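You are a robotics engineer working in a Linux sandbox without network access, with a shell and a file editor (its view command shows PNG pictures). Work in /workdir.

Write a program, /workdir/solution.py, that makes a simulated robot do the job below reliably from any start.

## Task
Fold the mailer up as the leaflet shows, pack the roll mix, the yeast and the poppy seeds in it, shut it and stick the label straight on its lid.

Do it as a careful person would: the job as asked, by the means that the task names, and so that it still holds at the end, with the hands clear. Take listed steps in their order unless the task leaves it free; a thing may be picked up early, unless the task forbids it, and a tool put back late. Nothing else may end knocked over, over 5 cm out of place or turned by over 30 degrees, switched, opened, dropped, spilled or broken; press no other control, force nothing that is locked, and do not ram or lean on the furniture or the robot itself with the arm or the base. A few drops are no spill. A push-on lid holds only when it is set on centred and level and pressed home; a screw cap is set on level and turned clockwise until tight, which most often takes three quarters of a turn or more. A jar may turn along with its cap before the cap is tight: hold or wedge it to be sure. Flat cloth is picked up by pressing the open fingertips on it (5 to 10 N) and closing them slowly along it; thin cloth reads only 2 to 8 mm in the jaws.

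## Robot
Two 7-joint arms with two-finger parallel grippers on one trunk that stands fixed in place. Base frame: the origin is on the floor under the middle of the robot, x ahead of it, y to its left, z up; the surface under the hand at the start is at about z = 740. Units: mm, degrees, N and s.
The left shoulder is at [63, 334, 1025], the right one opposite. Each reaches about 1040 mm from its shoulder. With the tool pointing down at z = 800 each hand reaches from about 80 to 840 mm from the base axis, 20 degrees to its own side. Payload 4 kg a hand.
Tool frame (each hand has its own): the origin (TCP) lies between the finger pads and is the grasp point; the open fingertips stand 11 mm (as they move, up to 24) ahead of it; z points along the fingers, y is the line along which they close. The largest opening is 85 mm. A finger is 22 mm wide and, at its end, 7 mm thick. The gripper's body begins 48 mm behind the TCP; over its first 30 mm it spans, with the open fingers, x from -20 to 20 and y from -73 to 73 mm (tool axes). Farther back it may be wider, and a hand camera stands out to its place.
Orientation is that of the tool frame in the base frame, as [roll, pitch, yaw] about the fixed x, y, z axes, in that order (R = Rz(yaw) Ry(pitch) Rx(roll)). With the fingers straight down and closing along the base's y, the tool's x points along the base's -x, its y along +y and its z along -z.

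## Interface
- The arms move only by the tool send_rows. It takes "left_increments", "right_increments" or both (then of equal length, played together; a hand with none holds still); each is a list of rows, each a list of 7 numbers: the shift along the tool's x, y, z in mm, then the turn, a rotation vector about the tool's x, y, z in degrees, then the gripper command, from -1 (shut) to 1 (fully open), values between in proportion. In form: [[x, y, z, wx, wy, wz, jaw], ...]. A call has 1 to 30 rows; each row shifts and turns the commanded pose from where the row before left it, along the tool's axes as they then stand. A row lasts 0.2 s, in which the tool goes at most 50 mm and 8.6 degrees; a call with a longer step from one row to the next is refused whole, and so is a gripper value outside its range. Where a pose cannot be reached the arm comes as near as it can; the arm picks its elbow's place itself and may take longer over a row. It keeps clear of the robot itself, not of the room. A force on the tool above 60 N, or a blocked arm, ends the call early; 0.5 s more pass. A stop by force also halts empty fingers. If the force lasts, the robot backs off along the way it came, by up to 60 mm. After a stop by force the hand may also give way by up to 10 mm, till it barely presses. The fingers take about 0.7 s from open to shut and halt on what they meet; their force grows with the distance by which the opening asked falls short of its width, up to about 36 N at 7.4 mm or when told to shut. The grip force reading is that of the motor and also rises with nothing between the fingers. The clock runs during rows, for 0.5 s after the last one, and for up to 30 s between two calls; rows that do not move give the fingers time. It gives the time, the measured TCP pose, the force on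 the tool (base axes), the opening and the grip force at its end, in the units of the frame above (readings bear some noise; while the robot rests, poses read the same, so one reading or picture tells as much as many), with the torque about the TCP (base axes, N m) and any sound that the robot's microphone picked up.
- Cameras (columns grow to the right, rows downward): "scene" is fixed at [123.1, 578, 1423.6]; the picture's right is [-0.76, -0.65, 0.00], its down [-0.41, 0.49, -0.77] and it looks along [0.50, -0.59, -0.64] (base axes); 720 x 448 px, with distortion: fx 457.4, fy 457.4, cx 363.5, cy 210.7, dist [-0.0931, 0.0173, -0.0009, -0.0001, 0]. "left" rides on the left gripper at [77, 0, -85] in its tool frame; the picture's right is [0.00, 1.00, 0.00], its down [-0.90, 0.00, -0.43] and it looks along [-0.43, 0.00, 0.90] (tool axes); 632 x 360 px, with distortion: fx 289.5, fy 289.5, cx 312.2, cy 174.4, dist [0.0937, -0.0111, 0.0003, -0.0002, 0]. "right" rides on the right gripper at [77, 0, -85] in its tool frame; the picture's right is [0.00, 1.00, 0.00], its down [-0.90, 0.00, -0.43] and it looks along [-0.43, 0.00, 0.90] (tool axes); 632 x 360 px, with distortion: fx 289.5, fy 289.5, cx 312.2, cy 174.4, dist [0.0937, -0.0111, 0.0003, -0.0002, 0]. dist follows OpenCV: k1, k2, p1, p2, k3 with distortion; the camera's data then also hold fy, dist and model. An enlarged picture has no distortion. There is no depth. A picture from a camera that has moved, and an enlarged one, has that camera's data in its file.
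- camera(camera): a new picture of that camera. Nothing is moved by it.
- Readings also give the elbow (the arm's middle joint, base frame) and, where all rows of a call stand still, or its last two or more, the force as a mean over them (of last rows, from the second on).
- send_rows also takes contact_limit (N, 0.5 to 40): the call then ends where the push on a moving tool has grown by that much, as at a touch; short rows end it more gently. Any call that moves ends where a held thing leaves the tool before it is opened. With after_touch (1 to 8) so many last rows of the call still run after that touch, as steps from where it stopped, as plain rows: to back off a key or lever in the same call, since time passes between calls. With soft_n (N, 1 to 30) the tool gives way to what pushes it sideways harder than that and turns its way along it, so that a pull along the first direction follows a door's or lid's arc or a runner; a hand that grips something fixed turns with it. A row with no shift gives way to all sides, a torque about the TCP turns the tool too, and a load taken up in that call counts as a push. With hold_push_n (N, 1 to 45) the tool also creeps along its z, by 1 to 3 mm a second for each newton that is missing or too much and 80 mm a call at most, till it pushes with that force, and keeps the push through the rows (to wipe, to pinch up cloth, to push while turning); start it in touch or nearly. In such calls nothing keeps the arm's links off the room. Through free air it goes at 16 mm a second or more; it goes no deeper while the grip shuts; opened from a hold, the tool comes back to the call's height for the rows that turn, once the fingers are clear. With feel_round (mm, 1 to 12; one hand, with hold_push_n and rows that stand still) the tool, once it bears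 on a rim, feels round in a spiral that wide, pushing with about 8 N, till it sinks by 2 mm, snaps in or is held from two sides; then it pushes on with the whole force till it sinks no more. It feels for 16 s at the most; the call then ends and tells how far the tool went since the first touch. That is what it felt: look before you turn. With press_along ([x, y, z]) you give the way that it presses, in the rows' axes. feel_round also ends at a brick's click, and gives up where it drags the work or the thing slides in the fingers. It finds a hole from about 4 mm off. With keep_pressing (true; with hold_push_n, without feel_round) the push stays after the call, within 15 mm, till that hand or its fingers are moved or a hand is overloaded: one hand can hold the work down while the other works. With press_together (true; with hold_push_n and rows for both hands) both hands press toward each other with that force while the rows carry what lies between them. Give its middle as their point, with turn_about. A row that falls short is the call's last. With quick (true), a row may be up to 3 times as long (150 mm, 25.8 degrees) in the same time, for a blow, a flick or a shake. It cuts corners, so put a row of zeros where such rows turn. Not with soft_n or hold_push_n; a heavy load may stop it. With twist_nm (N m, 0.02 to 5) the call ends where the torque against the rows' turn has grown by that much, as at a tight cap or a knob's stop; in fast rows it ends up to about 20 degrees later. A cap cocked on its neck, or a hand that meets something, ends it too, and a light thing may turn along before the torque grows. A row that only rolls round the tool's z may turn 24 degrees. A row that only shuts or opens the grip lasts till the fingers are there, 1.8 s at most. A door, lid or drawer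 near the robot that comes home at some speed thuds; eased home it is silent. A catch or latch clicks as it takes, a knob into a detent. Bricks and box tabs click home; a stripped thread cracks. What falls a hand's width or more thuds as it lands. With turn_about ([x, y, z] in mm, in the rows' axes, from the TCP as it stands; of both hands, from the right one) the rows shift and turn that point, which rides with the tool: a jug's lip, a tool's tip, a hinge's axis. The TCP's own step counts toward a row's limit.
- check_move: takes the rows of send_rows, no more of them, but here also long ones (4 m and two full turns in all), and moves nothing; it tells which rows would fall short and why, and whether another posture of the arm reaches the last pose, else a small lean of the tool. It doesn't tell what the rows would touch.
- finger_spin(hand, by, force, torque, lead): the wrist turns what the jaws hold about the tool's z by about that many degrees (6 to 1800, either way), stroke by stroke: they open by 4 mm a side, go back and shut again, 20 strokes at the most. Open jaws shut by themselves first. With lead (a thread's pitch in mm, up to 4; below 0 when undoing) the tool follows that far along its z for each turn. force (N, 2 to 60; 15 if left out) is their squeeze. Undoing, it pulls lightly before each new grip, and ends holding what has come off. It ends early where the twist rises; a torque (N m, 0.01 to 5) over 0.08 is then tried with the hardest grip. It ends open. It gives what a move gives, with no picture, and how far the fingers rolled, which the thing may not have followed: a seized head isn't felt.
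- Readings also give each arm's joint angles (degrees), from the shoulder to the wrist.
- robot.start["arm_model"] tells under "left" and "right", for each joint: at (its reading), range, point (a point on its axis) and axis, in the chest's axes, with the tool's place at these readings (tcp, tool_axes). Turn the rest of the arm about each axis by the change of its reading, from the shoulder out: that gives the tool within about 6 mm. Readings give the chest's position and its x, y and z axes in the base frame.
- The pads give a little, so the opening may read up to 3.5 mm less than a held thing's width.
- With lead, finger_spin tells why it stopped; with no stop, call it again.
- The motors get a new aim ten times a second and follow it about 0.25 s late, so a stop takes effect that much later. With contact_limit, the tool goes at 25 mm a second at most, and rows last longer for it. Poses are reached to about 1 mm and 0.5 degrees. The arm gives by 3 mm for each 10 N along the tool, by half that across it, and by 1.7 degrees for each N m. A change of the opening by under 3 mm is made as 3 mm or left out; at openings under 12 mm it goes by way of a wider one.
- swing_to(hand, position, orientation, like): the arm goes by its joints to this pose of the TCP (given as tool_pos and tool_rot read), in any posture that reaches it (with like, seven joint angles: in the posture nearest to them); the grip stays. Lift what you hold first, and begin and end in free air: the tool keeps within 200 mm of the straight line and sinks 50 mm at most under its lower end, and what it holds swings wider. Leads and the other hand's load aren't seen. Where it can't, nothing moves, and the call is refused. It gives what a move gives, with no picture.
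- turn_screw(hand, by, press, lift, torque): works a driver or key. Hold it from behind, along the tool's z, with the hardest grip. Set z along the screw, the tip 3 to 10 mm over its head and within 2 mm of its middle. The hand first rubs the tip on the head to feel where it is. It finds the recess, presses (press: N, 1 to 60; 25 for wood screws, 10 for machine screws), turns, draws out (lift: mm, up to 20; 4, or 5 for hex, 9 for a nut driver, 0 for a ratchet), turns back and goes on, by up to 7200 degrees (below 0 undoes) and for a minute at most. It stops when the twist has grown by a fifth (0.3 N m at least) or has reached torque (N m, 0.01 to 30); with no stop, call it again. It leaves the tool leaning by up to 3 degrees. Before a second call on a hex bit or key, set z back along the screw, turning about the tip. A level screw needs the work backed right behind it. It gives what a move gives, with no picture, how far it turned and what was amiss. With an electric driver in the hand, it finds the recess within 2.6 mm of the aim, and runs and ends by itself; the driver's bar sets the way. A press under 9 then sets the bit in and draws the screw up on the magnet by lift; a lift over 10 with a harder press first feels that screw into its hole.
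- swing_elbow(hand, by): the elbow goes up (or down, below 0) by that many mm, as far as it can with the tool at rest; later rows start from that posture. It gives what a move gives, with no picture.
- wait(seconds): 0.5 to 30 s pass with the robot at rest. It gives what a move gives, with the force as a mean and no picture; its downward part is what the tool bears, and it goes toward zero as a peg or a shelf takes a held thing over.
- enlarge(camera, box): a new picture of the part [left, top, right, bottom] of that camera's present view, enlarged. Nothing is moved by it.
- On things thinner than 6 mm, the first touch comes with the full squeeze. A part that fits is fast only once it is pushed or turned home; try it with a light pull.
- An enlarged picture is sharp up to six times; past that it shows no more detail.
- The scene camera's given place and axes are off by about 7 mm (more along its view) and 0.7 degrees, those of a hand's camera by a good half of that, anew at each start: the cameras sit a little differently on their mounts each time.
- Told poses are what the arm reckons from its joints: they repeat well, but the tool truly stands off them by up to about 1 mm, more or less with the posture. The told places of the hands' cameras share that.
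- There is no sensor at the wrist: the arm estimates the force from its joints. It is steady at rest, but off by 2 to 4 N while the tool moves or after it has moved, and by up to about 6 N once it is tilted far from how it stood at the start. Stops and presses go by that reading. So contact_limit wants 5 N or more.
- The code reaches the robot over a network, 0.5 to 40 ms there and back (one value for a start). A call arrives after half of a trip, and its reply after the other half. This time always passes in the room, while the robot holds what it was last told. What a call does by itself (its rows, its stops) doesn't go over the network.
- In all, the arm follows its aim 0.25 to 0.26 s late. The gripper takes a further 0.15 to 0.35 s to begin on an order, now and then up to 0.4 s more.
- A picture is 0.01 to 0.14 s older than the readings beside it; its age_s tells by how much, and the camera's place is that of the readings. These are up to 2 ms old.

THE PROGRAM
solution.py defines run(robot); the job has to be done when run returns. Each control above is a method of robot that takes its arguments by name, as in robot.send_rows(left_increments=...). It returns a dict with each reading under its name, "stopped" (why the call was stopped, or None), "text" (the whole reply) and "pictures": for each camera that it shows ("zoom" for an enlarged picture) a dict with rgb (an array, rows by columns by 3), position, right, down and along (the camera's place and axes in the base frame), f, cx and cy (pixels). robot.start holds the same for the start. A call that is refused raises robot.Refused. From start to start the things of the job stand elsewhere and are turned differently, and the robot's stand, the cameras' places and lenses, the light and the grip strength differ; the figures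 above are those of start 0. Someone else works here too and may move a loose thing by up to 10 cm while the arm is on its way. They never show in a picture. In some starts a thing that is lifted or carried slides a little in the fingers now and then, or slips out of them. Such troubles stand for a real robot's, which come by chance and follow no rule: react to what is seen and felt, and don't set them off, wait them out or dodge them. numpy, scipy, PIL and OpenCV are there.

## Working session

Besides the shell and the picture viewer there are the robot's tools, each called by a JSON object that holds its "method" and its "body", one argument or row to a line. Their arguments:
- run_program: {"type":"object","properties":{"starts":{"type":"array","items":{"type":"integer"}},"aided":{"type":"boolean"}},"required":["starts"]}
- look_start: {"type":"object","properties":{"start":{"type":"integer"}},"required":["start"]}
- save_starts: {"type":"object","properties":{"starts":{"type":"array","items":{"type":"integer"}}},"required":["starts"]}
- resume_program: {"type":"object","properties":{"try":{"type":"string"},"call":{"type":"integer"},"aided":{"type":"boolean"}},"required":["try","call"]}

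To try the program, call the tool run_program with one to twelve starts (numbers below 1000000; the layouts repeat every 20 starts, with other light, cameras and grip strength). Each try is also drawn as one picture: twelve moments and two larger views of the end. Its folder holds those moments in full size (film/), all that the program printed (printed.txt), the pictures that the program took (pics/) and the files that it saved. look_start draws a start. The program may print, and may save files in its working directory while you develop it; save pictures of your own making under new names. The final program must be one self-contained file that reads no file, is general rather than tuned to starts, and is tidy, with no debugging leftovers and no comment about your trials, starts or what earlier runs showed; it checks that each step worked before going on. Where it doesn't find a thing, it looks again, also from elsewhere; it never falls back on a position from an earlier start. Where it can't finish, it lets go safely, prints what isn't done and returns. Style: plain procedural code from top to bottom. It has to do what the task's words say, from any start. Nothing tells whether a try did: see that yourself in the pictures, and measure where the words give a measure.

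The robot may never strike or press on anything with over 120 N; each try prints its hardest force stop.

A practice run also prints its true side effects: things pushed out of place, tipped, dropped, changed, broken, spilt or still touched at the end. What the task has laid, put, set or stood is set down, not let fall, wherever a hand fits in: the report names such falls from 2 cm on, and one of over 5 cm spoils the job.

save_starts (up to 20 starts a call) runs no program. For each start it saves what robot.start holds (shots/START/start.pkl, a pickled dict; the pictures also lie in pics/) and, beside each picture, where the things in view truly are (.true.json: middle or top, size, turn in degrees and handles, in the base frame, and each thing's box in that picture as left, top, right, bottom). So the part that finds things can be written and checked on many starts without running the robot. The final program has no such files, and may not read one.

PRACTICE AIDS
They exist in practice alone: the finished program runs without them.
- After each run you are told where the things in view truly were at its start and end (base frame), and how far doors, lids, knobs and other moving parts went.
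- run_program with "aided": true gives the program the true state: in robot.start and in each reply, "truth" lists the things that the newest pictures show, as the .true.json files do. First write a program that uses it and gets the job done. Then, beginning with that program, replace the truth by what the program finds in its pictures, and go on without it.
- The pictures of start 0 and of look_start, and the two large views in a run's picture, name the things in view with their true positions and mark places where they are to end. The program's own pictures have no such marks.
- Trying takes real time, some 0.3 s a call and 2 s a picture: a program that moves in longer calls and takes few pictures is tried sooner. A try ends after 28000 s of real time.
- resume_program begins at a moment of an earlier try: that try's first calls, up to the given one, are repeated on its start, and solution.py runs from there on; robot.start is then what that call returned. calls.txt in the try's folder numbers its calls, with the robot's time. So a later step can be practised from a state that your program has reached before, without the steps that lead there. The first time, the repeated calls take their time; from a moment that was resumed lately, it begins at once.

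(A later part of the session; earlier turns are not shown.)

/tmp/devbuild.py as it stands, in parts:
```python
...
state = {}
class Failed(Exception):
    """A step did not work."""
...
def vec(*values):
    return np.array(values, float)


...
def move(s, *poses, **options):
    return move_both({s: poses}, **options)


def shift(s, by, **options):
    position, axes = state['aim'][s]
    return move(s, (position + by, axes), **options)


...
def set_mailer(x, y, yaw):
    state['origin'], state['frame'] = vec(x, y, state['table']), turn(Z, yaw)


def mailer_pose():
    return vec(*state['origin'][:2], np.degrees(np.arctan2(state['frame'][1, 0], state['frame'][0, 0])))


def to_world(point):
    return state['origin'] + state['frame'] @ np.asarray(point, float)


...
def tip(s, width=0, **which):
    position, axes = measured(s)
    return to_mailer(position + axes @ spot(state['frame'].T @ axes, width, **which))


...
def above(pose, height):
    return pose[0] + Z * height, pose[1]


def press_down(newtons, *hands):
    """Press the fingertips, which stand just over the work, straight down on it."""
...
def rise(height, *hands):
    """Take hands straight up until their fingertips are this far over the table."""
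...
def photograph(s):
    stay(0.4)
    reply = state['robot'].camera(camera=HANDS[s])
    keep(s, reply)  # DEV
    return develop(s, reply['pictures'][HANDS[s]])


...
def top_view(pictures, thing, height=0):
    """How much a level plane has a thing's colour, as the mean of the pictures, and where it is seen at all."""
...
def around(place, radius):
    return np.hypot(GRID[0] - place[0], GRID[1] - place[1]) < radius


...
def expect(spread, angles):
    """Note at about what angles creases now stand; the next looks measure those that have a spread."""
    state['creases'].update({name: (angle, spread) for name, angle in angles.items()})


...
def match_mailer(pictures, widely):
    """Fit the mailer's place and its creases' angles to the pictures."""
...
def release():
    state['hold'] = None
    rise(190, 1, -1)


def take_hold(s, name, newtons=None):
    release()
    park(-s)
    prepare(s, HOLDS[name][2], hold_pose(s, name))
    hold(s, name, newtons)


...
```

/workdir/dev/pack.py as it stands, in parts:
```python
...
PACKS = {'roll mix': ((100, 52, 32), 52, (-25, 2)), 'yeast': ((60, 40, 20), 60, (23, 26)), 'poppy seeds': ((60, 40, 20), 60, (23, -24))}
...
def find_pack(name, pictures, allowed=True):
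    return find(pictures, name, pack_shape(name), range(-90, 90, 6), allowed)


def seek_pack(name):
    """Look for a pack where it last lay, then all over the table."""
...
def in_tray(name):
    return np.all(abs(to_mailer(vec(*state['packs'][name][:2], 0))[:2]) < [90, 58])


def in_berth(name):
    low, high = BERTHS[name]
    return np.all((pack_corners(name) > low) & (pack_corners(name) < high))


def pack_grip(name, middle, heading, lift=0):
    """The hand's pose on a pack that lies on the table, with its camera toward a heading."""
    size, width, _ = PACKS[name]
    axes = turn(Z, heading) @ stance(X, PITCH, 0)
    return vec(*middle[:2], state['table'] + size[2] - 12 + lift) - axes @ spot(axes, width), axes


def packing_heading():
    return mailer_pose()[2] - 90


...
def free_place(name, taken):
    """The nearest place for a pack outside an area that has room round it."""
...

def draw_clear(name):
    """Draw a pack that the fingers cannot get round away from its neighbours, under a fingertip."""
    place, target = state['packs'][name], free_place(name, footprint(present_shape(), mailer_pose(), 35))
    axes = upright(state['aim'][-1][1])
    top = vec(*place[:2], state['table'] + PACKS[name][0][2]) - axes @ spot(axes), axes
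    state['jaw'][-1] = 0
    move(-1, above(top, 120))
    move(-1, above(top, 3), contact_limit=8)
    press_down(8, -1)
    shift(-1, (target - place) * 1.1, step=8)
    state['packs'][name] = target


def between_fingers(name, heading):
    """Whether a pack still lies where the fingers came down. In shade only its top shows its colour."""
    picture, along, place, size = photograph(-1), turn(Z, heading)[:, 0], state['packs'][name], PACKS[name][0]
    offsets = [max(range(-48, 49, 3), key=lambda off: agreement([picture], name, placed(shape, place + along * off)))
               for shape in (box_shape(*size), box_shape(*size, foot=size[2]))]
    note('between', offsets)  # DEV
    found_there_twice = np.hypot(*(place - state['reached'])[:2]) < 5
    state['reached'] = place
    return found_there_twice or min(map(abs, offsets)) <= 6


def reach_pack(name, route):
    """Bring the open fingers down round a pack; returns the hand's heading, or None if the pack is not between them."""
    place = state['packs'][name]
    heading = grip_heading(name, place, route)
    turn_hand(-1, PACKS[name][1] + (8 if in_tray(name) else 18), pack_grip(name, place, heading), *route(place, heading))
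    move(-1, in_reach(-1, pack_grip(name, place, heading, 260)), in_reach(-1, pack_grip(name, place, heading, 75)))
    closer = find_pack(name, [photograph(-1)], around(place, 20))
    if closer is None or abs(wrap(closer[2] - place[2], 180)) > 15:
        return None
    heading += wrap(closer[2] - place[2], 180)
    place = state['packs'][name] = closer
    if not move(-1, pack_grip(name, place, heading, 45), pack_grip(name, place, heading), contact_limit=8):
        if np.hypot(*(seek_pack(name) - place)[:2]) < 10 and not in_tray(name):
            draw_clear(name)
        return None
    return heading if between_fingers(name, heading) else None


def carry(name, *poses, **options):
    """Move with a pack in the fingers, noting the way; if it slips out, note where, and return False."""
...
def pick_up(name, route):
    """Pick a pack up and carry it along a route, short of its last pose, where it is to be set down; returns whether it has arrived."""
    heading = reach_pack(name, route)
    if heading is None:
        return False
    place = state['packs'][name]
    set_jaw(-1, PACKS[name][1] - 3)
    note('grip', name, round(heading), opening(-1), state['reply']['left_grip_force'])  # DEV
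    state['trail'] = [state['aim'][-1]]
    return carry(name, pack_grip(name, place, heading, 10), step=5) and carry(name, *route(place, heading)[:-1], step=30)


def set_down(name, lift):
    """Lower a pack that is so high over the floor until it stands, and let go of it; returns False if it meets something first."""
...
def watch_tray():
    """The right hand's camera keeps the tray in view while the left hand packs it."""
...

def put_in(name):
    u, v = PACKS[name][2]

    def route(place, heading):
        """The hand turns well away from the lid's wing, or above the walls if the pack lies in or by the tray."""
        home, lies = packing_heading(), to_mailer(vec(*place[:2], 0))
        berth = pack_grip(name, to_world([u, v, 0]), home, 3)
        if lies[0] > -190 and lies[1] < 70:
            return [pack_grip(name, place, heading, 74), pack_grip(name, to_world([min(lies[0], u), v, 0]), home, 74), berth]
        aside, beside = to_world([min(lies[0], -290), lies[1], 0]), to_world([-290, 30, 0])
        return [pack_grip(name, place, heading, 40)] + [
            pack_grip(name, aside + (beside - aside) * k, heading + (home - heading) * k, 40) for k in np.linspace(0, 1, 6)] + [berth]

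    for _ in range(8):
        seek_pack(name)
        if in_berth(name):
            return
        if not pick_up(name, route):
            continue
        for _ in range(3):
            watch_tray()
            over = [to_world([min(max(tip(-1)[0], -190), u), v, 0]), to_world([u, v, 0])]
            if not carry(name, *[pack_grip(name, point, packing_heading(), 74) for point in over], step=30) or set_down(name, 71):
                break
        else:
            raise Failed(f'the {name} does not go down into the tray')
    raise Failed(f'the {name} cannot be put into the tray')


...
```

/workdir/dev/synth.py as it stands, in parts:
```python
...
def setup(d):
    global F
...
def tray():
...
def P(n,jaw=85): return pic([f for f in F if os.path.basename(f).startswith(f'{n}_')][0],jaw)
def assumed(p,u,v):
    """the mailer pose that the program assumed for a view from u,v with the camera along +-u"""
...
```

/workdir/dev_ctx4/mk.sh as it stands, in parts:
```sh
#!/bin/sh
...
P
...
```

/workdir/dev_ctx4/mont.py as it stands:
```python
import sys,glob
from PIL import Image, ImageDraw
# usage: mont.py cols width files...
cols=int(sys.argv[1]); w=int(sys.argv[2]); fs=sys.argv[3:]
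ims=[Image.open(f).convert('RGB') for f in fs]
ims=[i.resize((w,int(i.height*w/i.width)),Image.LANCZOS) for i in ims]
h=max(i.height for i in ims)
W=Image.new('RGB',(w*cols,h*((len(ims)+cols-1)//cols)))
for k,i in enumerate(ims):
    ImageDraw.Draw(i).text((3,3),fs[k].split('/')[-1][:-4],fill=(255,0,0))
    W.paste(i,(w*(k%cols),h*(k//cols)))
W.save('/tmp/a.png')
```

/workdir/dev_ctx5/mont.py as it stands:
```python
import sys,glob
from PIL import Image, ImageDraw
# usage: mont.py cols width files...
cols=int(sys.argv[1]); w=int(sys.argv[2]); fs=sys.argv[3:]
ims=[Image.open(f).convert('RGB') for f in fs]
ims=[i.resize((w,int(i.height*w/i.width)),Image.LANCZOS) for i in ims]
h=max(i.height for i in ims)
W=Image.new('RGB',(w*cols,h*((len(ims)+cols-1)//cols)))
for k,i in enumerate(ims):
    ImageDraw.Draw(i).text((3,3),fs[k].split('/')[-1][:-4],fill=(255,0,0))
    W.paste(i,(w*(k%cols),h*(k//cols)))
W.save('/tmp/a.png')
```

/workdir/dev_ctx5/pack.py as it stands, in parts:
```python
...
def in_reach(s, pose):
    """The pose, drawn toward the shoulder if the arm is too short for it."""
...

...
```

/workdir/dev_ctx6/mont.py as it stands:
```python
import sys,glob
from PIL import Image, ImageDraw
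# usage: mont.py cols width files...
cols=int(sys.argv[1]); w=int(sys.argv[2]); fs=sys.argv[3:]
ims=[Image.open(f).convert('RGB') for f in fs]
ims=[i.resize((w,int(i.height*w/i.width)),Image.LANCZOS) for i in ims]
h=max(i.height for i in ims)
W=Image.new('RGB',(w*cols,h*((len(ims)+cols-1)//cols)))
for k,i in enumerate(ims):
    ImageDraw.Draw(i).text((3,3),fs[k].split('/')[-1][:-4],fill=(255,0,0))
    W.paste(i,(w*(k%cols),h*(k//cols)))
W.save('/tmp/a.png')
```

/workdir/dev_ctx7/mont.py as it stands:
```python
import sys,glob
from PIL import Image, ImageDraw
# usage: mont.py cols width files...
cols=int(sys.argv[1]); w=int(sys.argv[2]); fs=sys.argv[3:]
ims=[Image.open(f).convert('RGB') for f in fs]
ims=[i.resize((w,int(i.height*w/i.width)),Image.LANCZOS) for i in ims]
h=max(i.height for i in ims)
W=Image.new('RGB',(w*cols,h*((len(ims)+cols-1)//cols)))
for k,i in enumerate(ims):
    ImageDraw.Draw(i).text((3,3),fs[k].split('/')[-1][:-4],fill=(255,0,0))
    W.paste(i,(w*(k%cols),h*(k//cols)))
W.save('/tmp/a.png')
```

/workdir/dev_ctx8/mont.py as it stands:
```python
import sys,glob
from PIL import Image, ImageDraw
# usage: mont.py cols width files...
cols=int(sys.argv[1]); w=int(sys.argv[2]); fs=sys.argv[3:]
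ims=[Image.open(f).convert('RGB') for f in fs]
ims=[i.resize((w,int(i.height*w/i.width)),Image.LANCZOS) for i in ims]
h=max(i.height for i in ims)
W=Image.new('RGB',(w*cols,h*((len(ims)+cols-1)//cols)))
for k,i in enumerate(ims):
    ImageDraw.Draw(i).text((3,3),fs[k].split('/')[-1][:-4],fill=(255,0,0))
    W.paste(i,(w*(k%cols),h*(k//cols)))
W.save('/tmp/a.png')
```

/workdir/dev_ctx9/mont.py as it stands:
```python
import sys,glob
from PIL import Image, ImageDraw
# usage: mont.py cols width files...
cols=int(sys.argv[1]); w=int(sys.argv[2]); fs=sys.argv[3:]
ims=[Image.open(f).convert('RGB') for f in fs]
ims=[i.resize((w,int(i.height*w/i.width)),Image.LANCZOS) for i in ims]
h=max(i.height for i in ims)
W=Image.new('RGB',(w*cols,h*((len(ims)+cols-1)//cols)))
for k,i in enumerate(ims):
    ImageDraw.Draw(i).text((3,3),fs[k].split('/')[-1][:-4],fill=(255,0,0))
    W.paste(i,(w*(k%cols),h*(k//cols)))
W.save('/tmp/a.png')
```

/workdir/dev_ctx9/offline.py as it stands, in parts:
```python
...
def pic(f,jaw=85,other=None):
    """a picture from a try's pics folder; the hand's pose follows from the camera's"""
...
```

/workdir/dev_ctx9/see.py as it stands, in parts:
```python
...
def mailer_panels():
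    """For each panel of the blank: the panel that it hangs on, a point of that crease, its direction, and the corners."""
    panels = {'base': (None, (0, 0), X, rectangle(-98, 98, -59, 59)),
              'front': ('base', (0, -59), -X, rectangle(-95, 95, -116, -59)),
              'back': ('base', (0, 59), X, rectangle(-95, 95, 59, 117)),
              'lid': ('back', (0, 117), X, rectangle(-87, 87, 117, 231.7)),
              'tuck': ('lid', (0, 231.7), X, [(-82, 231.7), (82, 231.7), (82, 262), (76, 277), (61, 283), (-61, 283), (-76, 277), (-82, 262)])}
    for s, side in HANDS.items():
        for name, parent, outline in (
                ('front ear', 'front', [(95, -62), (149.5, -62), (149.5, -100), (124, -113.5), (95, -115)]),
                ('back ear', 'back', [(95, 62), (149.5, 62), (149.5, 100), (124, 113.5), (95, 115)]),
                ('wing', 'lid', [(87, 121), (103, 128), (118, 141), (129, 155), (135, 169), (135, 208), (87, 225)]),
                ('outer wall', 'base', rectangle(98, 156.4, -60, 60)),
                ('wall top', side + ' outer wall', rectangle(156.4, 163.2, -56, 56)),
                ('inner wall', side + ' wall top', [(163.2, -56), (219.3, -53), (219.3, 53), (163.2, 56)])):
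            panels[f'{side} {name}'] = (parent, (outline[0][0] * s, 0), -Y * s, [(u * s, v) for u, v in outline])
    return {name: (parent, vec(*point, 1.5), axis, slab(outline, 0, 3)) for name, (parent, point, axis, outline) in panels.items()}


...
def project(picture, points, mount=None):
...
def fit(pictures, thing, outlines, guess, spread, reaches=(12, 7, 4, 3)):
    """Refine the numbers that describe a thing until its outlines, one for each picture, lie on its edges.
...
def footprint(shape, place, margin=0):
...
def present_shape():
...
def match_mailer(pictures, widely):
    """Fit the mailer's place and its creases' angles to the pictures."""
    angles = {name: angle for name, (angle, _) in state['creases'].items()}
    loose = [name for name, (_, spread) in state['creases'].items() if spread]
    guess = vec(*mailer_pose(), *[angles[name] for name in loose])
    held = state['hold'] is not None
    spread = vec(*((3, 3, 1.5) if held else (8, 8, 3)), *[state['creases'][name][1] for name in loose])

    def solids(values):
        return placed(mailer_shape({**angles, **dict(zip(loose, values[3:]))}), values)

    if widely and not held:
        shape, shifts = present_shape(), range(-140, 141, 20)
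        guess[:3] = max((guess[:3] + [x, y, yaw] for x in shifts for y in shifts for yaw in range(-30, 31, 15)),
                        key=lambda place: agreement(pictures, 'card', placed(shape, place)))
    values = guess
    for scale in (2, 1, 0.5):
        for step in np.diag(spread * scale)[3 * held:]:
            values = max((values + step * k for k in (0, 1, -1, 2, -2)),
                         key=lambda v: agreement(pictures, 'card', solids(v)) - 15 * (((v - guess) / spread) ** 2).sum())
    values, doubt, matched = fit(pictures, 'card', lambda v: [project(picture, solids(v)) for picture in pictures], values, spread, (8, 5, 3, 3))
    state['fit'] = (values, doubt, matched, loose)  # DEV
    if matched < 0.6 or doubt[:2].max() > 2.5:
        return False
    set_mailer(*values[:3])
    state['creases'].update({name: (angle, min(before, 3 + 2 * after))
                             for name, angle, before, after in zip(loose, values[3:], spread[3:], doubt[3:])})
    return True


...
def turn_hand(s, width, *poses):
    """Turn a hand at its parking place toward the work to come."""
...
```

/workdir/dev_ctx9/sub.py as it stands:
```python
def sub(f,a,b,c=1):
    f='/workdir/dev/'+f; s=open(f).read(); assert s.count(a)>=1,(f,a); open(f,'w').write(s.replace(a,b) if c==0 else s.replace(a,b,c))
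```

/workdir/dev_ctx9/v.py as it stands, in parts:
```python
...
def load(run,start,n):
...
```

View /tmp/a.png

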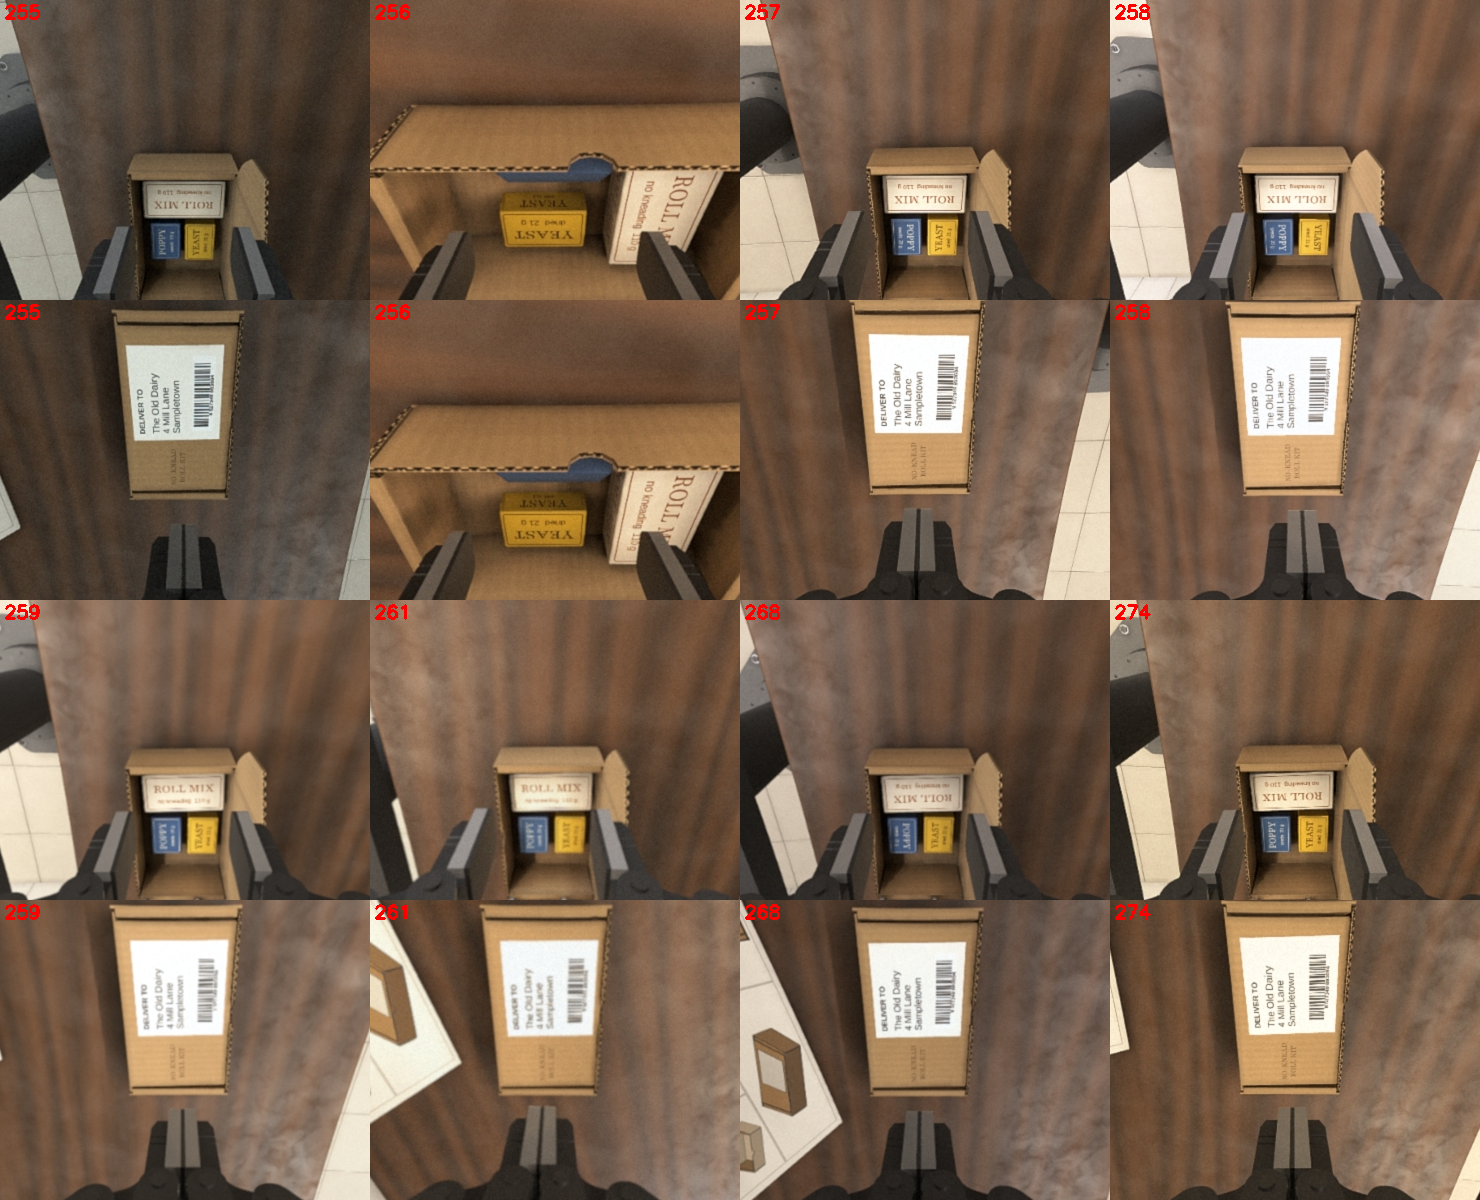

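```bash
cd /workdir/runs/068_start256 && cat printed.txt; ls; ls pics | tail -42 | grep png | tr '\n' ' '; tail -30 calls.txt | cut -c1-200
```

```text
Could not pack the poppy seeds: the left hand cannot reach a pose.
The left hand could not be taken clear: the left hand cannot reach a pose.
Could not pack the poppy seeds: the poppy seeds is not found.
Could not pack the poppy seeds: the poppy seeds cannot be put into the tray.
Could not pack the poppy seeds: the poppy seeds cannot be put into the tray.
Not done: pack the poppy seeds; fold the left wing; fold the tuck flap; fold the right wing; shut the lid; bring the box into place for the label; lay the label on the lid; press the label on straight.
calls.txt
film
film.png
pics
printed.txt
solution.py
674_left.png 679_left.png 683_left.png 688_left.png 697_right.png 702_left.png 707_left.png 711_left.png 716_left.png 720_left.png 725_left.png 729_left.png 734_left.png 738_left.png 744_left.png 748_left.png 753_left.png 757_left.png 762_left.png 766_left.png 771_left.png 690 1116.6 s send_rows
691 1117.6 s send_rows
692 1117.6 s camera
693 1120.3 s send_rows
694 1121.3 s swing_to
695 1124.8 s send_rows
696 1125.7 s send_rows
697 1125.8 s camera
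698 1127.1 s send_rows
699 1128.8 s send_rows
700 1129.7 s send_rows
701 1129.7 s camera
702 1132.4 s send_rows
703 1133.5 s swing_to
704 1137.0 s send_rows
705 1137.9 s send_rows
706 1137.9 s camera
707 1139.2 s send_rows
708 1140.7 s send_rows
709 1141.7 s send_rows
710 1141.7 s camera
711 1144.4 s send_rows
712 1145.4 s swing_to
713 1148.8 s send_rows
714 1149.7 s send_rows
715 1149.7 s camera
716 1152.0 s send_rows
717 1153.3 s send_rows
718 1155.5 s send_rows
719 1158.4 s send_rows
```

```bash
cd /workdir/runs/068_start256 && python3 ../../dev/mont.py 3 500 pics/{702,707,711,716,720,725,729,734,738}_left.png; sed -n 716,775p calls.txt | awk '{printf "%s %s %s; ", $1,$2,$4}'
```

```text
716 1152.0 send_rows; 717 1153.3 send_rows; 718 1155.5 send_rows; 719 1158.4 send_rows; 
```

View /tmp/a.png

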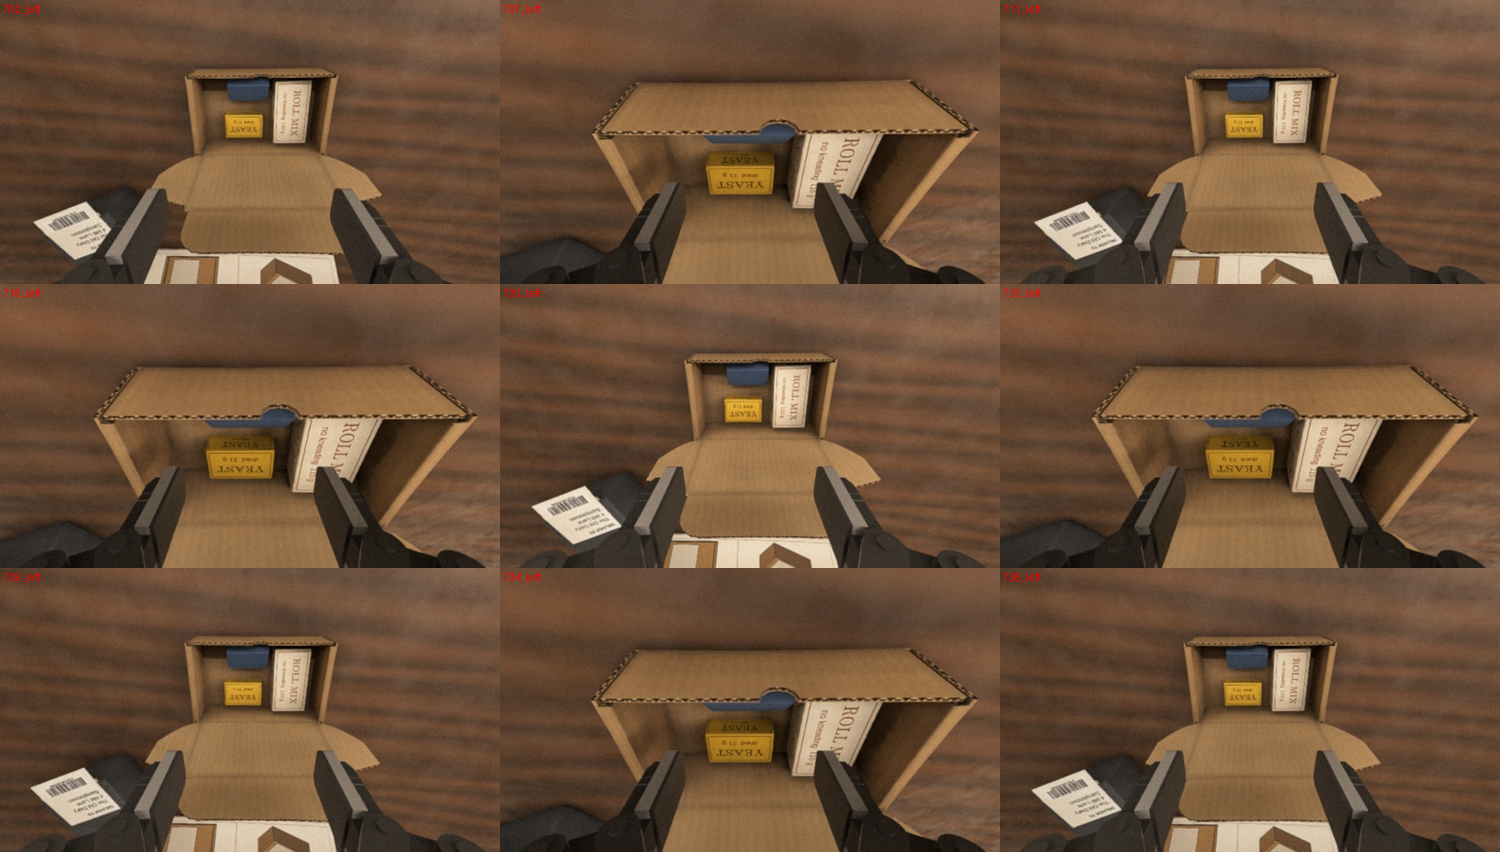

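```bash
cd /workdir/dev && PYTHONPATH=. python3 - <<'E'
from sub import sub
s=open('pack.py').read()
a=s.index('def draw_clear(name):'); b=s.index('def between_fingers')
s=s[:a]+'''def draw_pack(name, heading, target):
    """Draw a pack that the fingers cannot get round to a place, under the shut fingertips."""
    place = state['packs'][name]
    way = (target - place) * [1, 1, 0]
    top = pack_grip(name, place + way * 12 / max(np.linalg.norm(way), 12), heading, 23)
    turn_hand(-1, 0, top)
    move(-1, in_reach(-1, above(top, 240)), in_reach(-1, above(top, 60)))
    move(-1, top, contact_limit=8)
    press_down(8, -1)
    shift(-1, way * 1.1, step=8)
    state['packs'][name] = place + way


'''+s[b:]
open('pack.py','w').write(s)
sub('pack.py',"            draw_clear(name)\n","            draw_pack(name, heading, free_place(name, footprint(present_shape(), mailer_pose(), 35)))\n")
sub('pack.py','''    for _ in range(8):
        seek_pack(name)
        if in_berth(name):
            return
        if not pick_up(name, route):
            continue
        for _ in range(3):
            watch_tray()
            over = [to_world([min(max(tip(-1)[0], -190), u), v, 0]), to_world([u, v, 0])]
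            if not carry(name, *[pack_grip(name, point, packing_heading(), 74) for point in over], step=30) or set_down(name, 71):
                break
        else:
            raise Failed(f'the {name} does not go down into the tray')
    raise Failed(f'the {name} cannot be put into the tray')
''','''    for attempt in range(8):
        seek_pack(name)
        if in_berth(name):
            return
        if in_tray(name) and attempt % 2:
            draw_pack(name, packing_heading(), to_world([u, v, 0]))
            rise(130, -1)
            watch_tray()
        elif pick_up(name, route):
            lower_into_tray(name)
    raise Failed(f'the {name} cannot be put into the tray')
''')
sub('pack.py','''def put_in(name):
    u, v = PACKS[name][2]
''','''def lower_into_tray(name):
    """Look where the tray is now, and set the pack in the fingers down in it."""
    u, v = PACKS[name][2]
    for _ in range(3):
        watch_tray()
        over = [to_world([min(max(tip(-1)[0], -190), u), v, 0]), to_world([u, v, 0])]
        if not carry(name, *[pack_grip(name, point, packing_heading(), 74) for point in over], step=30) or set_down(name, 71):
            return
    raise Failed(f'the {name} does not go down into the tray')


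def put_in(name):
    """Bring a pack to its berth. One that lies wrongly in the tray is drawn there and picked up anew by turns."""
    u, v = PACKS[name][2]
''')
sub('pack.py','''"""Pick a pack up and carry it along a route, short of its last pose, where it is to be set down; returns whether it has arrived."""''',
 '''"""Pick a pack up and carry it along a route, short of the last pose, which sets it down; returns whether it has arrived."""''')
sub('see.py',"""              'tuck': ('lid', (0, 231.7), X, [(-82, 231.7), (82, 231.7), (82, 262), (76, 277), (61, 283), (-61, 283), (-76, 277), (-82, 262)])}""",
"""              'tuck': ('lid', (0, 231.7), X,
                       [(-82, 231.7), (82, 231.7), (82, 262), (76, 277), (61, 283), (-61, 283), (-76, 277), (-82, 262)])}""")
sub('see.py',"""    values, doubt, matched = fit(pictures, 'card', lambda v: [project(picture, solids(v)) for picture in pictures], values, spread, (8, 5, 3, 3))""",
"""    values, doubt, matched = fit(pictures, 'card', lambda v: [project(picture, solids(v)) for picture in pictures],
                                 values, spread, (8, 5, 3, 3))""")
E
cat synth.py mk.sh; cd ../runs/068_start256; ls pics | grep png | sed -n 95,135p | tr '\n' ' '; awk '$1>520 && $1<640 {printf "%s %s %s; ", $1,$2,substr($4,1,3)}' calls.txt; ls -la /tmp/keep261.pkl
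```

```text
# helpers to rebuild a state from the pictures of a clean try
exec(open('/workdir/dev/v.py').read())
import os
def note(*a): pass
def found_note(*a): state['fn']=a
def files(d): return sorted([f for f in glob.glob(d+'/pics/*_[lr]*.png') if '/000_' not in f],key=lambda f:int(os.path.basename(f).split('_')[0]))
def setup(d):
    global F
    reset(); state.update(hold=None,creases={},packs={}); F=files(d); calibrate([pic(f) for f in F[:6]]); return F
def tray():
    expect(0,{k:90 for k in PANELS if 'wall' in k or 'ear' in k}); expect(0,{'front':89,'back':89})
def P(n,jaw=85): return pic([f for f in F if os.path.basename(f).startswith(f'{n}_')][0],jaw)
def assumed(p,u,v):
    """the mailer pose that the program assumed for a view from u,v with the camera along +-u"""
    R=p['axes']@CAMAX.T; tcp=p['position']-R@CAMERA; yaw=np.degrees(np.arctan2(R[1,0],R[0,0])); yaw=-90+wrap(yaw+90,180); o=tcp-turn(Z,yaw)@vec(u,v,0); return vec(o[0],o[1],yaw)
#!/bin/sh
# [STOP=step] mk.sh [runnumber start step]  -> solution.py ; with args embeds that checkpoint and prints try + call
cd /workdir/dev
python3 - "$@" > /tmp/resume.py <<'Q'
import sys,glob,pickle,base64,zlib,os
print('STOP =',repr(os.environ.get('STOP')))
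if len(sys.argv)>3:
    d='/workdir/runs/%03d_start%s'%(int(sys.argv[1]),sys.argv[2]); b=open(f'{d}/ck_{int(sys.argv[3]):02d}.pkl','rb').read()
    print('RESUME =',repr(base64.b64encode(zlib.compress(b)).decode())); print('try',d.split('/')[-1],'call',pickle.loads(b)[1],file=sys.stderr)
else: print('RESUME = None')
Q
cat core.py devtools.py /tmp/resume.py see.py place.py fold.py pack.py shut.py label.py main.py > ../solution.py
python3 -m py_compile ../solution.py; python3 /workdir/dev/undef.py ../solution.py; date +%T
720_left.png 725_left.png 729_left.png 734_left.png 738_left.png 744_left.png 748_left.png 753_left.png 757_left.png 762_left.png 766_left.png 771_left.png 521 864.0 cam; 522 865.1 sen; 523 867.1 sen; 524 868.1 sen; 525 868.1 cam; 526 869.2 sen; 527 873.0 sen; 528 876.0 sen; 529 891.7 swi; 530 894.8 sen; 531 896.5 sen; 532 896.5 cam; 533 898.8 sen; 534 900.1 sen; 535 904.6 sen; 536 906.8 sen; 537 909.3 sen; 538 910.2 sen; 539 911.2 sen; 540 913.0 sen; 541 914.7 sen; 542 914.7 cam; 543 915.7 sen; 544 917.8 sen; 545 919.5 sen; 546 919.5 cam; 547 920.6 sen; 548 922.1 sen; 549 923.0 sen; 550 923.0 cam; 551 924.2 sen; 552 926.2 sen; 553 927.2 sen; 554 927.2 cam; 555 928.3 sen; 556 930.0 sen; 557 931.0 sen; 558 931.0 cam; 559 932.1 sen; 560 934.6 sen; 561 936.2 sen; 562 936.3 cam; 563 937.4 sen; 564 941.0 sen; 565 942.7 sen; 566 942.8 cam; 567 945.6 sen; 568 946.7 swi; 569 950.8 sen; 570 951.7 sen; 571 951.7 cam; 572 953.8 sen; 573 955.3 sen; 574 956.2 sen; 575 956.2 cam; 576 959.0 sen; 577 960.0 swi; 578 963.4 sen; 579 964.3 sen; 580 964.3 cam; 581 965.6 sen; 582 967.1 sen; 583 968.1 sen; 584 968.1 cam; 585 970.8 sen; 586 971.9 swi; 587 975.3 sen; 588 976.3 sen; 589 976.3 cam; 590 977.6 sen; 591 979.1 sen; 592 980.0 sen; 593 980.0 cam; 594 982.8 sen; 595 983.7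 swi; 596 987.0 sen; 597 987.9 sen; 598 988.0 cam; 599 989.3 sen; 600 991.0 sen; 601 991.9 sen; 602 991.9 cam; 603 994.6 sen; 604 995.8 swi; 605 999.8 sen; 606 1000.8 sen; 607 1000.8 cam; 608 1002.8 sen; 609 1004.4 sen; 610 1005.3 sen; 611 1005.3 cam; 612 1008.0 sen; 613 1009.1 swi; 614 1013.1 sen; 615 1014.1 sen; 616 1014.1 cam; 617 1016.1 sen; 618 1017.7 sen; 619 1018.6 sen; 620 1018.6 cam; 621 1021.3 sen; 622 1022.4 swi; 623 1026.4 sen; 624 1028.1 sen; 625 1028.1 cam; 626 1029.4 sen; 627 1031.1 sen; 628 1032.0 sen; 629 1032.0 cam; 630 1034.9 sen; 631 1035.9 swi; 632 1039.4 sen; 633 1040.3 sen; 634 1040.4 cam; 635 1042.8 sen; 636 1044.2 sen; 637 1046.3 sen; 638 1049.2 sen; 639 1050.2 sen; -rw-r--r-- 1 agent agent 1037 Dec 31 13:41 /tmp/keep261.pkl
```

```bash
cd /workdir && cat dev/v.py; cat > /tmp/s256.py <<'E'
exec(open('/workdir/dev/synth.py').read())
import pickle
F=setup('/workdir/runs/068_start256'); pictures=[pic(f) for f in F[:6]]
bare = (top_view(pictures, 'wood')[0] > 0.45) | footprint(present_shape(), mailer_pose(), 12)
W=pickle.load(open('/tmp/worlds.pkl','rb'))[16]
p=P(697,62); set_mailer(*assumed(p,215,-20)); print(mailer_pose()); tray(); expect(10,{'lid':10,'tuck':10,'left wing':0,'right wing':0})
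print(match_mailer([p],False),mailer_pose(),{k:np.round(v) for k,v in state['creases'].items() if v[1]})
keep={k:state[k] for k in ('card','mount','origin','frame','creases')}
keep.update(edge=W['edge'],bare=W['bare'],feeder=W['feeder'],raised={1,-1},aided=True,packs={n:vec(*to_world([u,v,0])[:2],0) for n,(u,v) in (('roll mix',(-48,2)),('yeast',(23,26)),('poppy seeds',(23,-24)))})
import json; j=json.load(open(glob.glob('/workdir/runs/068_start256/pics/000_scene.json')[0])) if glob.glob('/workdir/runs/068_start256/pics/000_scene.json') else None
keep['scene']={k:v for k,v in W['start']['pictures']['scene'].items() if k!='rgb'} if 'pictures' in W['start'] else {k:np.array(v) for k,v in j.items()}
print(keep['scene'].keys())
os.makedirs('/workdir/runs/900_start256',exist_ok=True)
pickle.dump((12,639,keep),open('/workdir/runs/900_start256/ck_12.pkl','wb'))
E
python3 /tmp/s256.py && awk '$1>632 && $1<650 {printf "%s %s %s; ", $1,$2,substr($4,1,3)}' runs/068_start256/calls.txt
```

```text
exec(open('/workdir/dev/offline.py').read())
for f in 'place fold pack shut label'.split(): exec(open(f'/workdir/dev/{f}.py').read())
def note(*a): print(*a)
def load(run,start,n):
    f=glob.glob(f'/workdir/runs/{run:03d}_start{start}/p{n:03d}_*.pkl')[0]; d=pickle.load(open(f,'rb'))
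    state.update(d['state']); state['reply']=d['reply']; p=dict(d['pic']); p['rgb']=cv2.imdecode(p['rgb'],1)
    return develop(d['hand'],p),d
[424.2 -29.8 -87.3]
True [425.  -29.  -87.4] {'lid': array([ 7., 10.]), 'tuck': array([10., 10.]), 'left wing': array([ 1., 10.]), 'right wing': array([ 5., 10.])}
dict_keys(['position', 'right', 'down', 'along', 'f', 'cx', 'cy', 'fy', 'dist', 'model', 'age_s'])
633 1040.3 sen; 634 1040.4 cam; 635 1042.8 sen; 636 1044.2 sen; 637 1046.3 sen; 638 1049.2 sen; 639 1050.2 sen; 640 1051.1 sen; 641 1052.5 sen; 642 1053.4 sen; 643 1053.4 cam; 644 1054.4 sen; 645 1056.9 sen; 646 1057.8 sen; 647 1057.9 cam; 648 1061.1 sen; 649 1062.0 swi; 
```

```bash
cd /workdir && STOP=16 dev/mk.sh 900 256 12
```

```text
14:36:49try 900_start256 call 639
```

{"method": "resume_program", "body": {
  "try": "068_start256",
  "call": 640,
  "aided": true
}}

```text
start 256: the program ran to its end; ended at 1611 s after 373 calls; force stops 0; side effects: none; picture: runs/070_start256/film.png
truly, at the start (base frame, mm): mailer middle [467.0, -2.0, 741.0], turned -58.0 degrees; roll mix middle [642.0, 319.0, 756.0], turned 34.0 degrees; mailer inside top [470.0, 0.0, 743.0], turned -58.0 degrees; yeast middle [411.0, 258.0, 750.0], turned -2.0 degrees; poppy seeds middle [495.0, 279.0, 750.0], turned -175.0 degrees; label middle [632.0, -314.0, 815.0], turned -64.0 degrees; mailer front wall middle [392.0, -48.0, 741.0], turned to 0.0 degrees (shut 90.0, open 0.0); mailer right front ear middle [457.0, -151.0, 741.0], turned to -0.0 degrees (shut 90.0, open 0.0); mailer right outer wall middle [534.0, -110.0, 741.0], turned to -0.0 degrees (shut 90.0, open 0.0); mailer right wall top middle [551.0, -138.0, 741.0], turned to 0.0 degrees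 (shut 90.0, open 0.0); mailer right inner wall middle [568.0, -165.0, 741.0], turned to 0.0 degrees (shut 90.0, open 0.0); mailer back wall middle [542.0, 44.0, 741.0], turned to -0.0 degrees (shut 90.0, open 0.0); mailer right back ear middle [604.0, -59.0, 741.0], turned to 0.0 degrees (shut 90.0, open 0.0); mailer left back ear middle [477.0, 147.0, 741.0], turned to 0.0 degrees (shut 90.0, open 0.0); mailer left lid wing middle [559.0, 183.0, 741.0], turned to 0.0 degrees (shut 90.0, open 0.0); mailer left inner wall middle [366.0, 161.0, 741.0], turned to 0.0 degrees (shut 90.0, open 0.0)
truly, at the end (base frame, mm): mailer middle [474.0, -49.0, 741.0], turned -84.0 degrees; roll mix middle [470.0, 0.0, 759.0], turned 8.0 degrees; yeast middle [505.0, -70.0, 753.0], turned -84.0 degrees; poppy seeds middle [445.0, -71.0, 753.0], turned -81.0 degrees; label middle [632.0, -314.0, 815.0], turned -64.0 degrees; mailer right wall top middle [485.0, -144.0, 800.0], turned to 86.3 degrees (shut 90.0, open 0.0); mailer right lid wing middle [483.0, -133.0, 777.0], turned to 96.3 degrees (shut 90.0, open 0.0); mailer right outer wall middle [485.0, -147.0, 771.0], turned to 89.5 degrees (shut 90.0, open 0.0); mailer right inner wall middle [484.0, -140.0, 771.0], turned to 92.9 degrees (shut 90.0, open 0.0); mailer right front ear middle [452.0, -147.0, 769.0], turned to 89.5 degrees (shut 90.0, open 0.0); mailer right back ear middle [517.0, -140.0, 769.0], turned to 89.5 degrees (shut 90.0, open 0.0); mailer lid middle [475.0, -49.0, 798.0], turned to 90.3 degrees (shut 90.0, open 0.0); mailer tuck flap middle [418.0, -55.0, 771.0], turned to 89.3 degrees (shut 90.0, open 0.0); mailer back wall middle [533.0, -43.0, 771.0], turned to 91.0 degrees (shut 90.0, open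 0.0); mailer front wall middle [416.0, -55.0, 770.0], turned to 89.4 degrees (shut 90.0, open 0.0); label feeder middle [664.0, -299.0, 777.0], turned -64.0 degrees
truly, parts that move: mailer front wall turns from 90 (shut) to 0 (open) degrees: 0 at the start, 0 to 150.5 on the way, 89.4 at the end; mailer right front ear turns from 90 (shut) to 0 (open) degrees: -0 at the start, -37 to 121.1 on the way, 89.5 at the end; mailer right outer wall turns from 90 (shut) to 0 (open) degrees: -0 at the start, -0.2 to 90.5 on the way, 89.5 at the end; mailer right wall top turns from 90 (shut) to 0 (open) degrees: 0 at the start, -3 to 87.5 on the way, 86.3 at the end; mailer right inner wall turns from 90 (shut) to 0 (open) degrees: 0 at the start, 0 to 140.4 on the way, 92.9 at the end; mailer back wall turns from 90 (shut) to 0 (open) degrees: -0 at the start, -0 to 157 on the way, 91 at the end; mailer right back ear turns from 90 (shut) to 0 (open) degrees: 0 at the start, -60.8 to 120.8 on the way, 89.5 at the end; mailer left back ear turns from 90 (shut) to 0 (open) degrees: 0 at the start, -60.8 to 122.6 on the way, 89.5 at the end
Could not pack the poppy seeds: the poppy seeds cannot be put into the tray.
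Could not pack the poppy seeds: the poppy seeds cannot be put into the tray.
The mailer is folded, packed, shut and labelled.
```

```bash
cd /workdir && cd runs/070_start256 && grep -v '^[0-9]* look' log.txt | cut -c1-170 | head -70; cmp ../../solution.py ../../dev/final_c.py | head -1
```

```text
1051 == 12pack poppy seeds
1061 find p502 poppy seeds [387.1 -46.1 -87.5] s=0.64 m=0.57 d=1.0 err [-0.9  0.9] -0 z24 tilt 139
1071 find p503 poppy seeds [398.  -45.7 -56.7] s=0.26 m=0.13 d=1.3 err [10.   1.3] 30 z24 tilt 139
1075 find p504 poppy seeds [387.2 -46.3 -87. ] s=0.66 m=0.60 d=0.9 err [-0.8  0.7] -0 z24 tilt 139
1086   ! ["stopped in row 2 (left hand): the force on the tool changed by as much as was asked; the commanded pose now lies on the row's line"]
1095 find p506 poppy seeds [387.5 -45.9 -87.1] s=0.70 m=0.60 d=0.9 err [-0.5  0.1] -0 z23 tilt 143
1104 find p507 poppy seeds [397.6 -45.5 -57.5] s=0.28 m=0.14 d=1.3 err [9.6 0.5] 30 z23 tilt 143
1108 find p508 poppy seeds [387.6 -46.3 -87.1] s=0.67 m=0.60 d=0.9 err [-0.4 -0.3] -0 z23 tilt 143
1119   ! ["stopped in row 2 (left hand): the force on the tool changed by as much as was asked; the commanded pose now lies on the row's line"]
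1138 find p513 poppy seeds [384.9 -46.1 -87.6] s=0.67 m=0.60 d=0.9 err [-1.1 -0.1] 0 z13 tilt 180
1147 find p514 poppy seeds [387.2 -45.9 -86.4] s=0.27 m=0.33 d=0.6 err [1.2 0.1] 2 z13 tilt 180
1150 find p515 poppy seeds [385.  -46.2 -87.9] s=0.65 m=0.60 d=1.0 err [-1.  -0.2] 0 z13 tilt 180
1178 find p519 poppy seeds [395.1 -50.4 -86.6] s=0.69 m=0.60 d=0.9 err [-0.9  0.6] 0 z13 tilt 180
1187 find p520 poppy seeds [396.8 -50.6 -85.8] s=0.32 m=0.40 d=0.5 err [0.8 0.4] 1 z13 tilt 180
1191 find p521 poppy seeds [395.  -50.6 -86.7] s=0.67 m=0.60 d=0.9 err [-1.   0.4] 0 z13 tilt 180
1209 FAILED ['File "solution.py", line 1822, in run', 'File "solution.py", line 1492, in pack', 'File "solution.py", line 1466, in put_in', "raise Failed(f'the {name} can
1209 failed R 210,-29,246 f 1,-2,-0 L 23,-24,130 f -0,-1,2 | BW=89 FW=89 LWT=86 RFE=90 RIW=93 ROW=90 RWT=86 TF=1 | -1,-2,1 1 0
1227 find p524 poppy seeds [405.3 -55.2 -86.2] s=0.67 m=0.60 d=1.0 err [-0.7 -0.2] -0 z13 tilt 180
1236 find p525 poppy seeds [407.4 -55.4 -84.3] s=0.30 m=0.33 d=0.6 err [ 1.4 -0.4] 2 z13 tilt 180
1240 find p526 poppy seeds [405.5 -55.5 -86.4] s=0.67 m=0.60 d=1.0 err [-0.5 -0.5] -0 z13 tilt 180
1260 find p528 poppy seeds [418.6 -60.2 -85.3] s=0.65 m=0.60 d=1.0 err [-1.4 -0.2] 1 z13 tilt 180
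1269 find p529 poppy seeds [420.4 -59.9 -85.2] s=0.32 m=0.40 d=0.5 err [0.4 0.1] 1 z13 tilt 180
1273 find p530 poppy seeds [418.9 -60.3 -85.4] s=0.69 m=0.60 d=1.0 err [-1.1 -0.3] 1 z13 tilt 180
1297 find p533 poppy seeds [429.1 -63.8 -81.8] s=0.74 m=0.62 d=0.8 err [-0.9  0.2] 0 z13 tilt 180
1306 find p534 poppy seeds [431.1 -63.6 -81.4] s=0.42 m=0.43 d=0.4 err [1.1 0.4] 1 z13 tilt 180
1310 find p535 poppy seeds [429. -64. -82.] s=0.75 m=0.65 d=0.9 err [-1.  0.] -0 z13 tilt 180
1330 find p537 poppy seeds [436.3 -67.7 -80.8] s=0.79 m=0.68 d=0.7 err [-0.7  0.3] 0 z13 tilt 180
1339 find p538 poppy seeds [438.2 -67.6 -80.6] s=0.44 m=0.46 d=0.4 err [1.2 0.4] 0 z13 tilt 180
1343 find p539 poppy seeds [436.4 -67.7 -80.8] s=0.79 m=0.68 d=0.8 err [-0.6  0.3] 0 z13 tilt 180
1360 FAILED ['File "solution.py", line 1822, in run', 'File "solution.py", line 1492, in pack', 'File "solution.py", line 1466, in put_in', "raise Failed(f'the {name} can
1360 failed R 211,-26,247 f 0,-0,-0 L 24,-19,130 f 1,-0,1 |  | -1,-4,1 1 0
1378 find p542 poppy seeds [452.3 -69.4 -82.4] s=0.79 m=0.62 d=0.9 err [6.3 1.6] -2 z13 tilt 180
1378 packed poppy seeds true [446.0, -71.0, 753.0] -80.0 in mailer [ 17.9 -33.   13. ] 4 tilt 180
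1378 == 13fold_wing -1
1437 squeezed 11.5 R 105,-17,56 f 0,-1,-30 L -62,54,104 f -0,-0,-3 | LBE=90 LLW=164 RBE=90 | 1,-1,1 -1 0
1448 == 14fold_tuck
1450   ! ['stopped in row 3 (right hand): LEFT']
1486   ! ['right hand out of reach, approached as far as the arm can: row 1']
1490 tuck pinched 2.9 R 52,59,202 f 1,-1,0 L -105,-19,57 f -0,1,-28 | LFE=90 LIW=94 LLW=98 LOW=90 TF=0 | -1,-1,1 0 0
1501 tuck over R 52,52,162 f 3,1,-2 L -105,-19,57 f -0,0,-28 | L=-6 TF=120 | -1,-1,1 0 0
1511 == 15fold_wing 1
1542 squeezed 11.5 R 61,54,103 f -0,-1,2 L -106,-19,57 f 1,0,-27 | L=0 RLW=163 | -1,-1,2 0 0
1551 == 16shut_lid
1578 lid down R 0,-64,65 f 0,-2,-4 L -106,-20,57 f -0,0,-27 | L=77 RLW=96 TF=71 | -1,-2,1 0 0
1579 in -98 [-1.  -2.4 -0.6] [-0.5  0.6  0. ]
1580 in -78 [-0.3  0.9 -0.9] [-0.2 -0.1 -0.2]
1582 in -68 [ 1.2  0.9 -0.8] [-0.6  0.3  0. ]
1582 in -58 [-1.2  1.7 -2.2] [-0.6 -0.   0. ]
1584 in -48 [ 0.8  1.5 -1.2] [0.1 0.3 0.3]
1584 in-48 R -0,-15,76 f 1,2,-1 L -106,-20,57 f 0,0,-27 | L=60 TF=113 | -1,-1,1 0 0
1586   ! ['stopped in row 2 (right hand): LEFT']
1589 w50 R 0,-20,74 f -0,-4,-4 L -106,-20,56 f 2,0,-33 | LOW=90 L=67 TF=124 | -1,-2,1 0 0
1591   ! ['stopped in row 4 (right hand): LEFT']
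1594 home R -0,-50,51 f 1,-2,-4 L -106,-20,56 f 4,1,-33 | L=90 TF=89 | -1,-2,1 0 0
1605   ! ['stopped in row 4 (left hand): LEFT']
1611 alone R 149,1,244 f 1,-2,-0 L -337,-33,271 f -1,-1,1 | BW=91 | -2,1,1 -1 0
../../solution.py ../../dev/final_c.py differ: byte 1, line 1
```

```bash
cd /workdir/dev && PYTHONPATH=. python3 - <<'E'
from sub import sub
sub('pack.py','''            draw_pack(name, packing_heading(), to_world([u, v, 0]))
            rise(130, -1)
''','''            take_hold(1, 'rim')
            draw_pack(name, packing_heading(), to_world([u, v, 0]))
            release()
''')
sub('pack.py','''    closer = find_pack(name, [photograph(-1)], around(place, 20))
''','''    closer = place if in_tray(name) else find_pack(name, [photograph(-1)], around(place, 20))
''')
sub('pack.py','''    return heading if between_fingers(name, heading) else None
''','''    return heading if in_tray(name) or between_fingers(name, heading) else None
''')
sub('pack.py','''    """Bring the open fingers down round a pack; returns the hand's heading, or None if the pack is not between them."""
''','''    """Bring the open fingers down round a pack; returns the hand's heading, or None if the pack is not between them.

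    The pack is looked at again on the way down, unless the tray's walls hide it from so near."""
''')
E
cd .. && STOP=12 dev/mk.sh 900 256 12
```

```text
16:13:49try 900_start256 call 639
```

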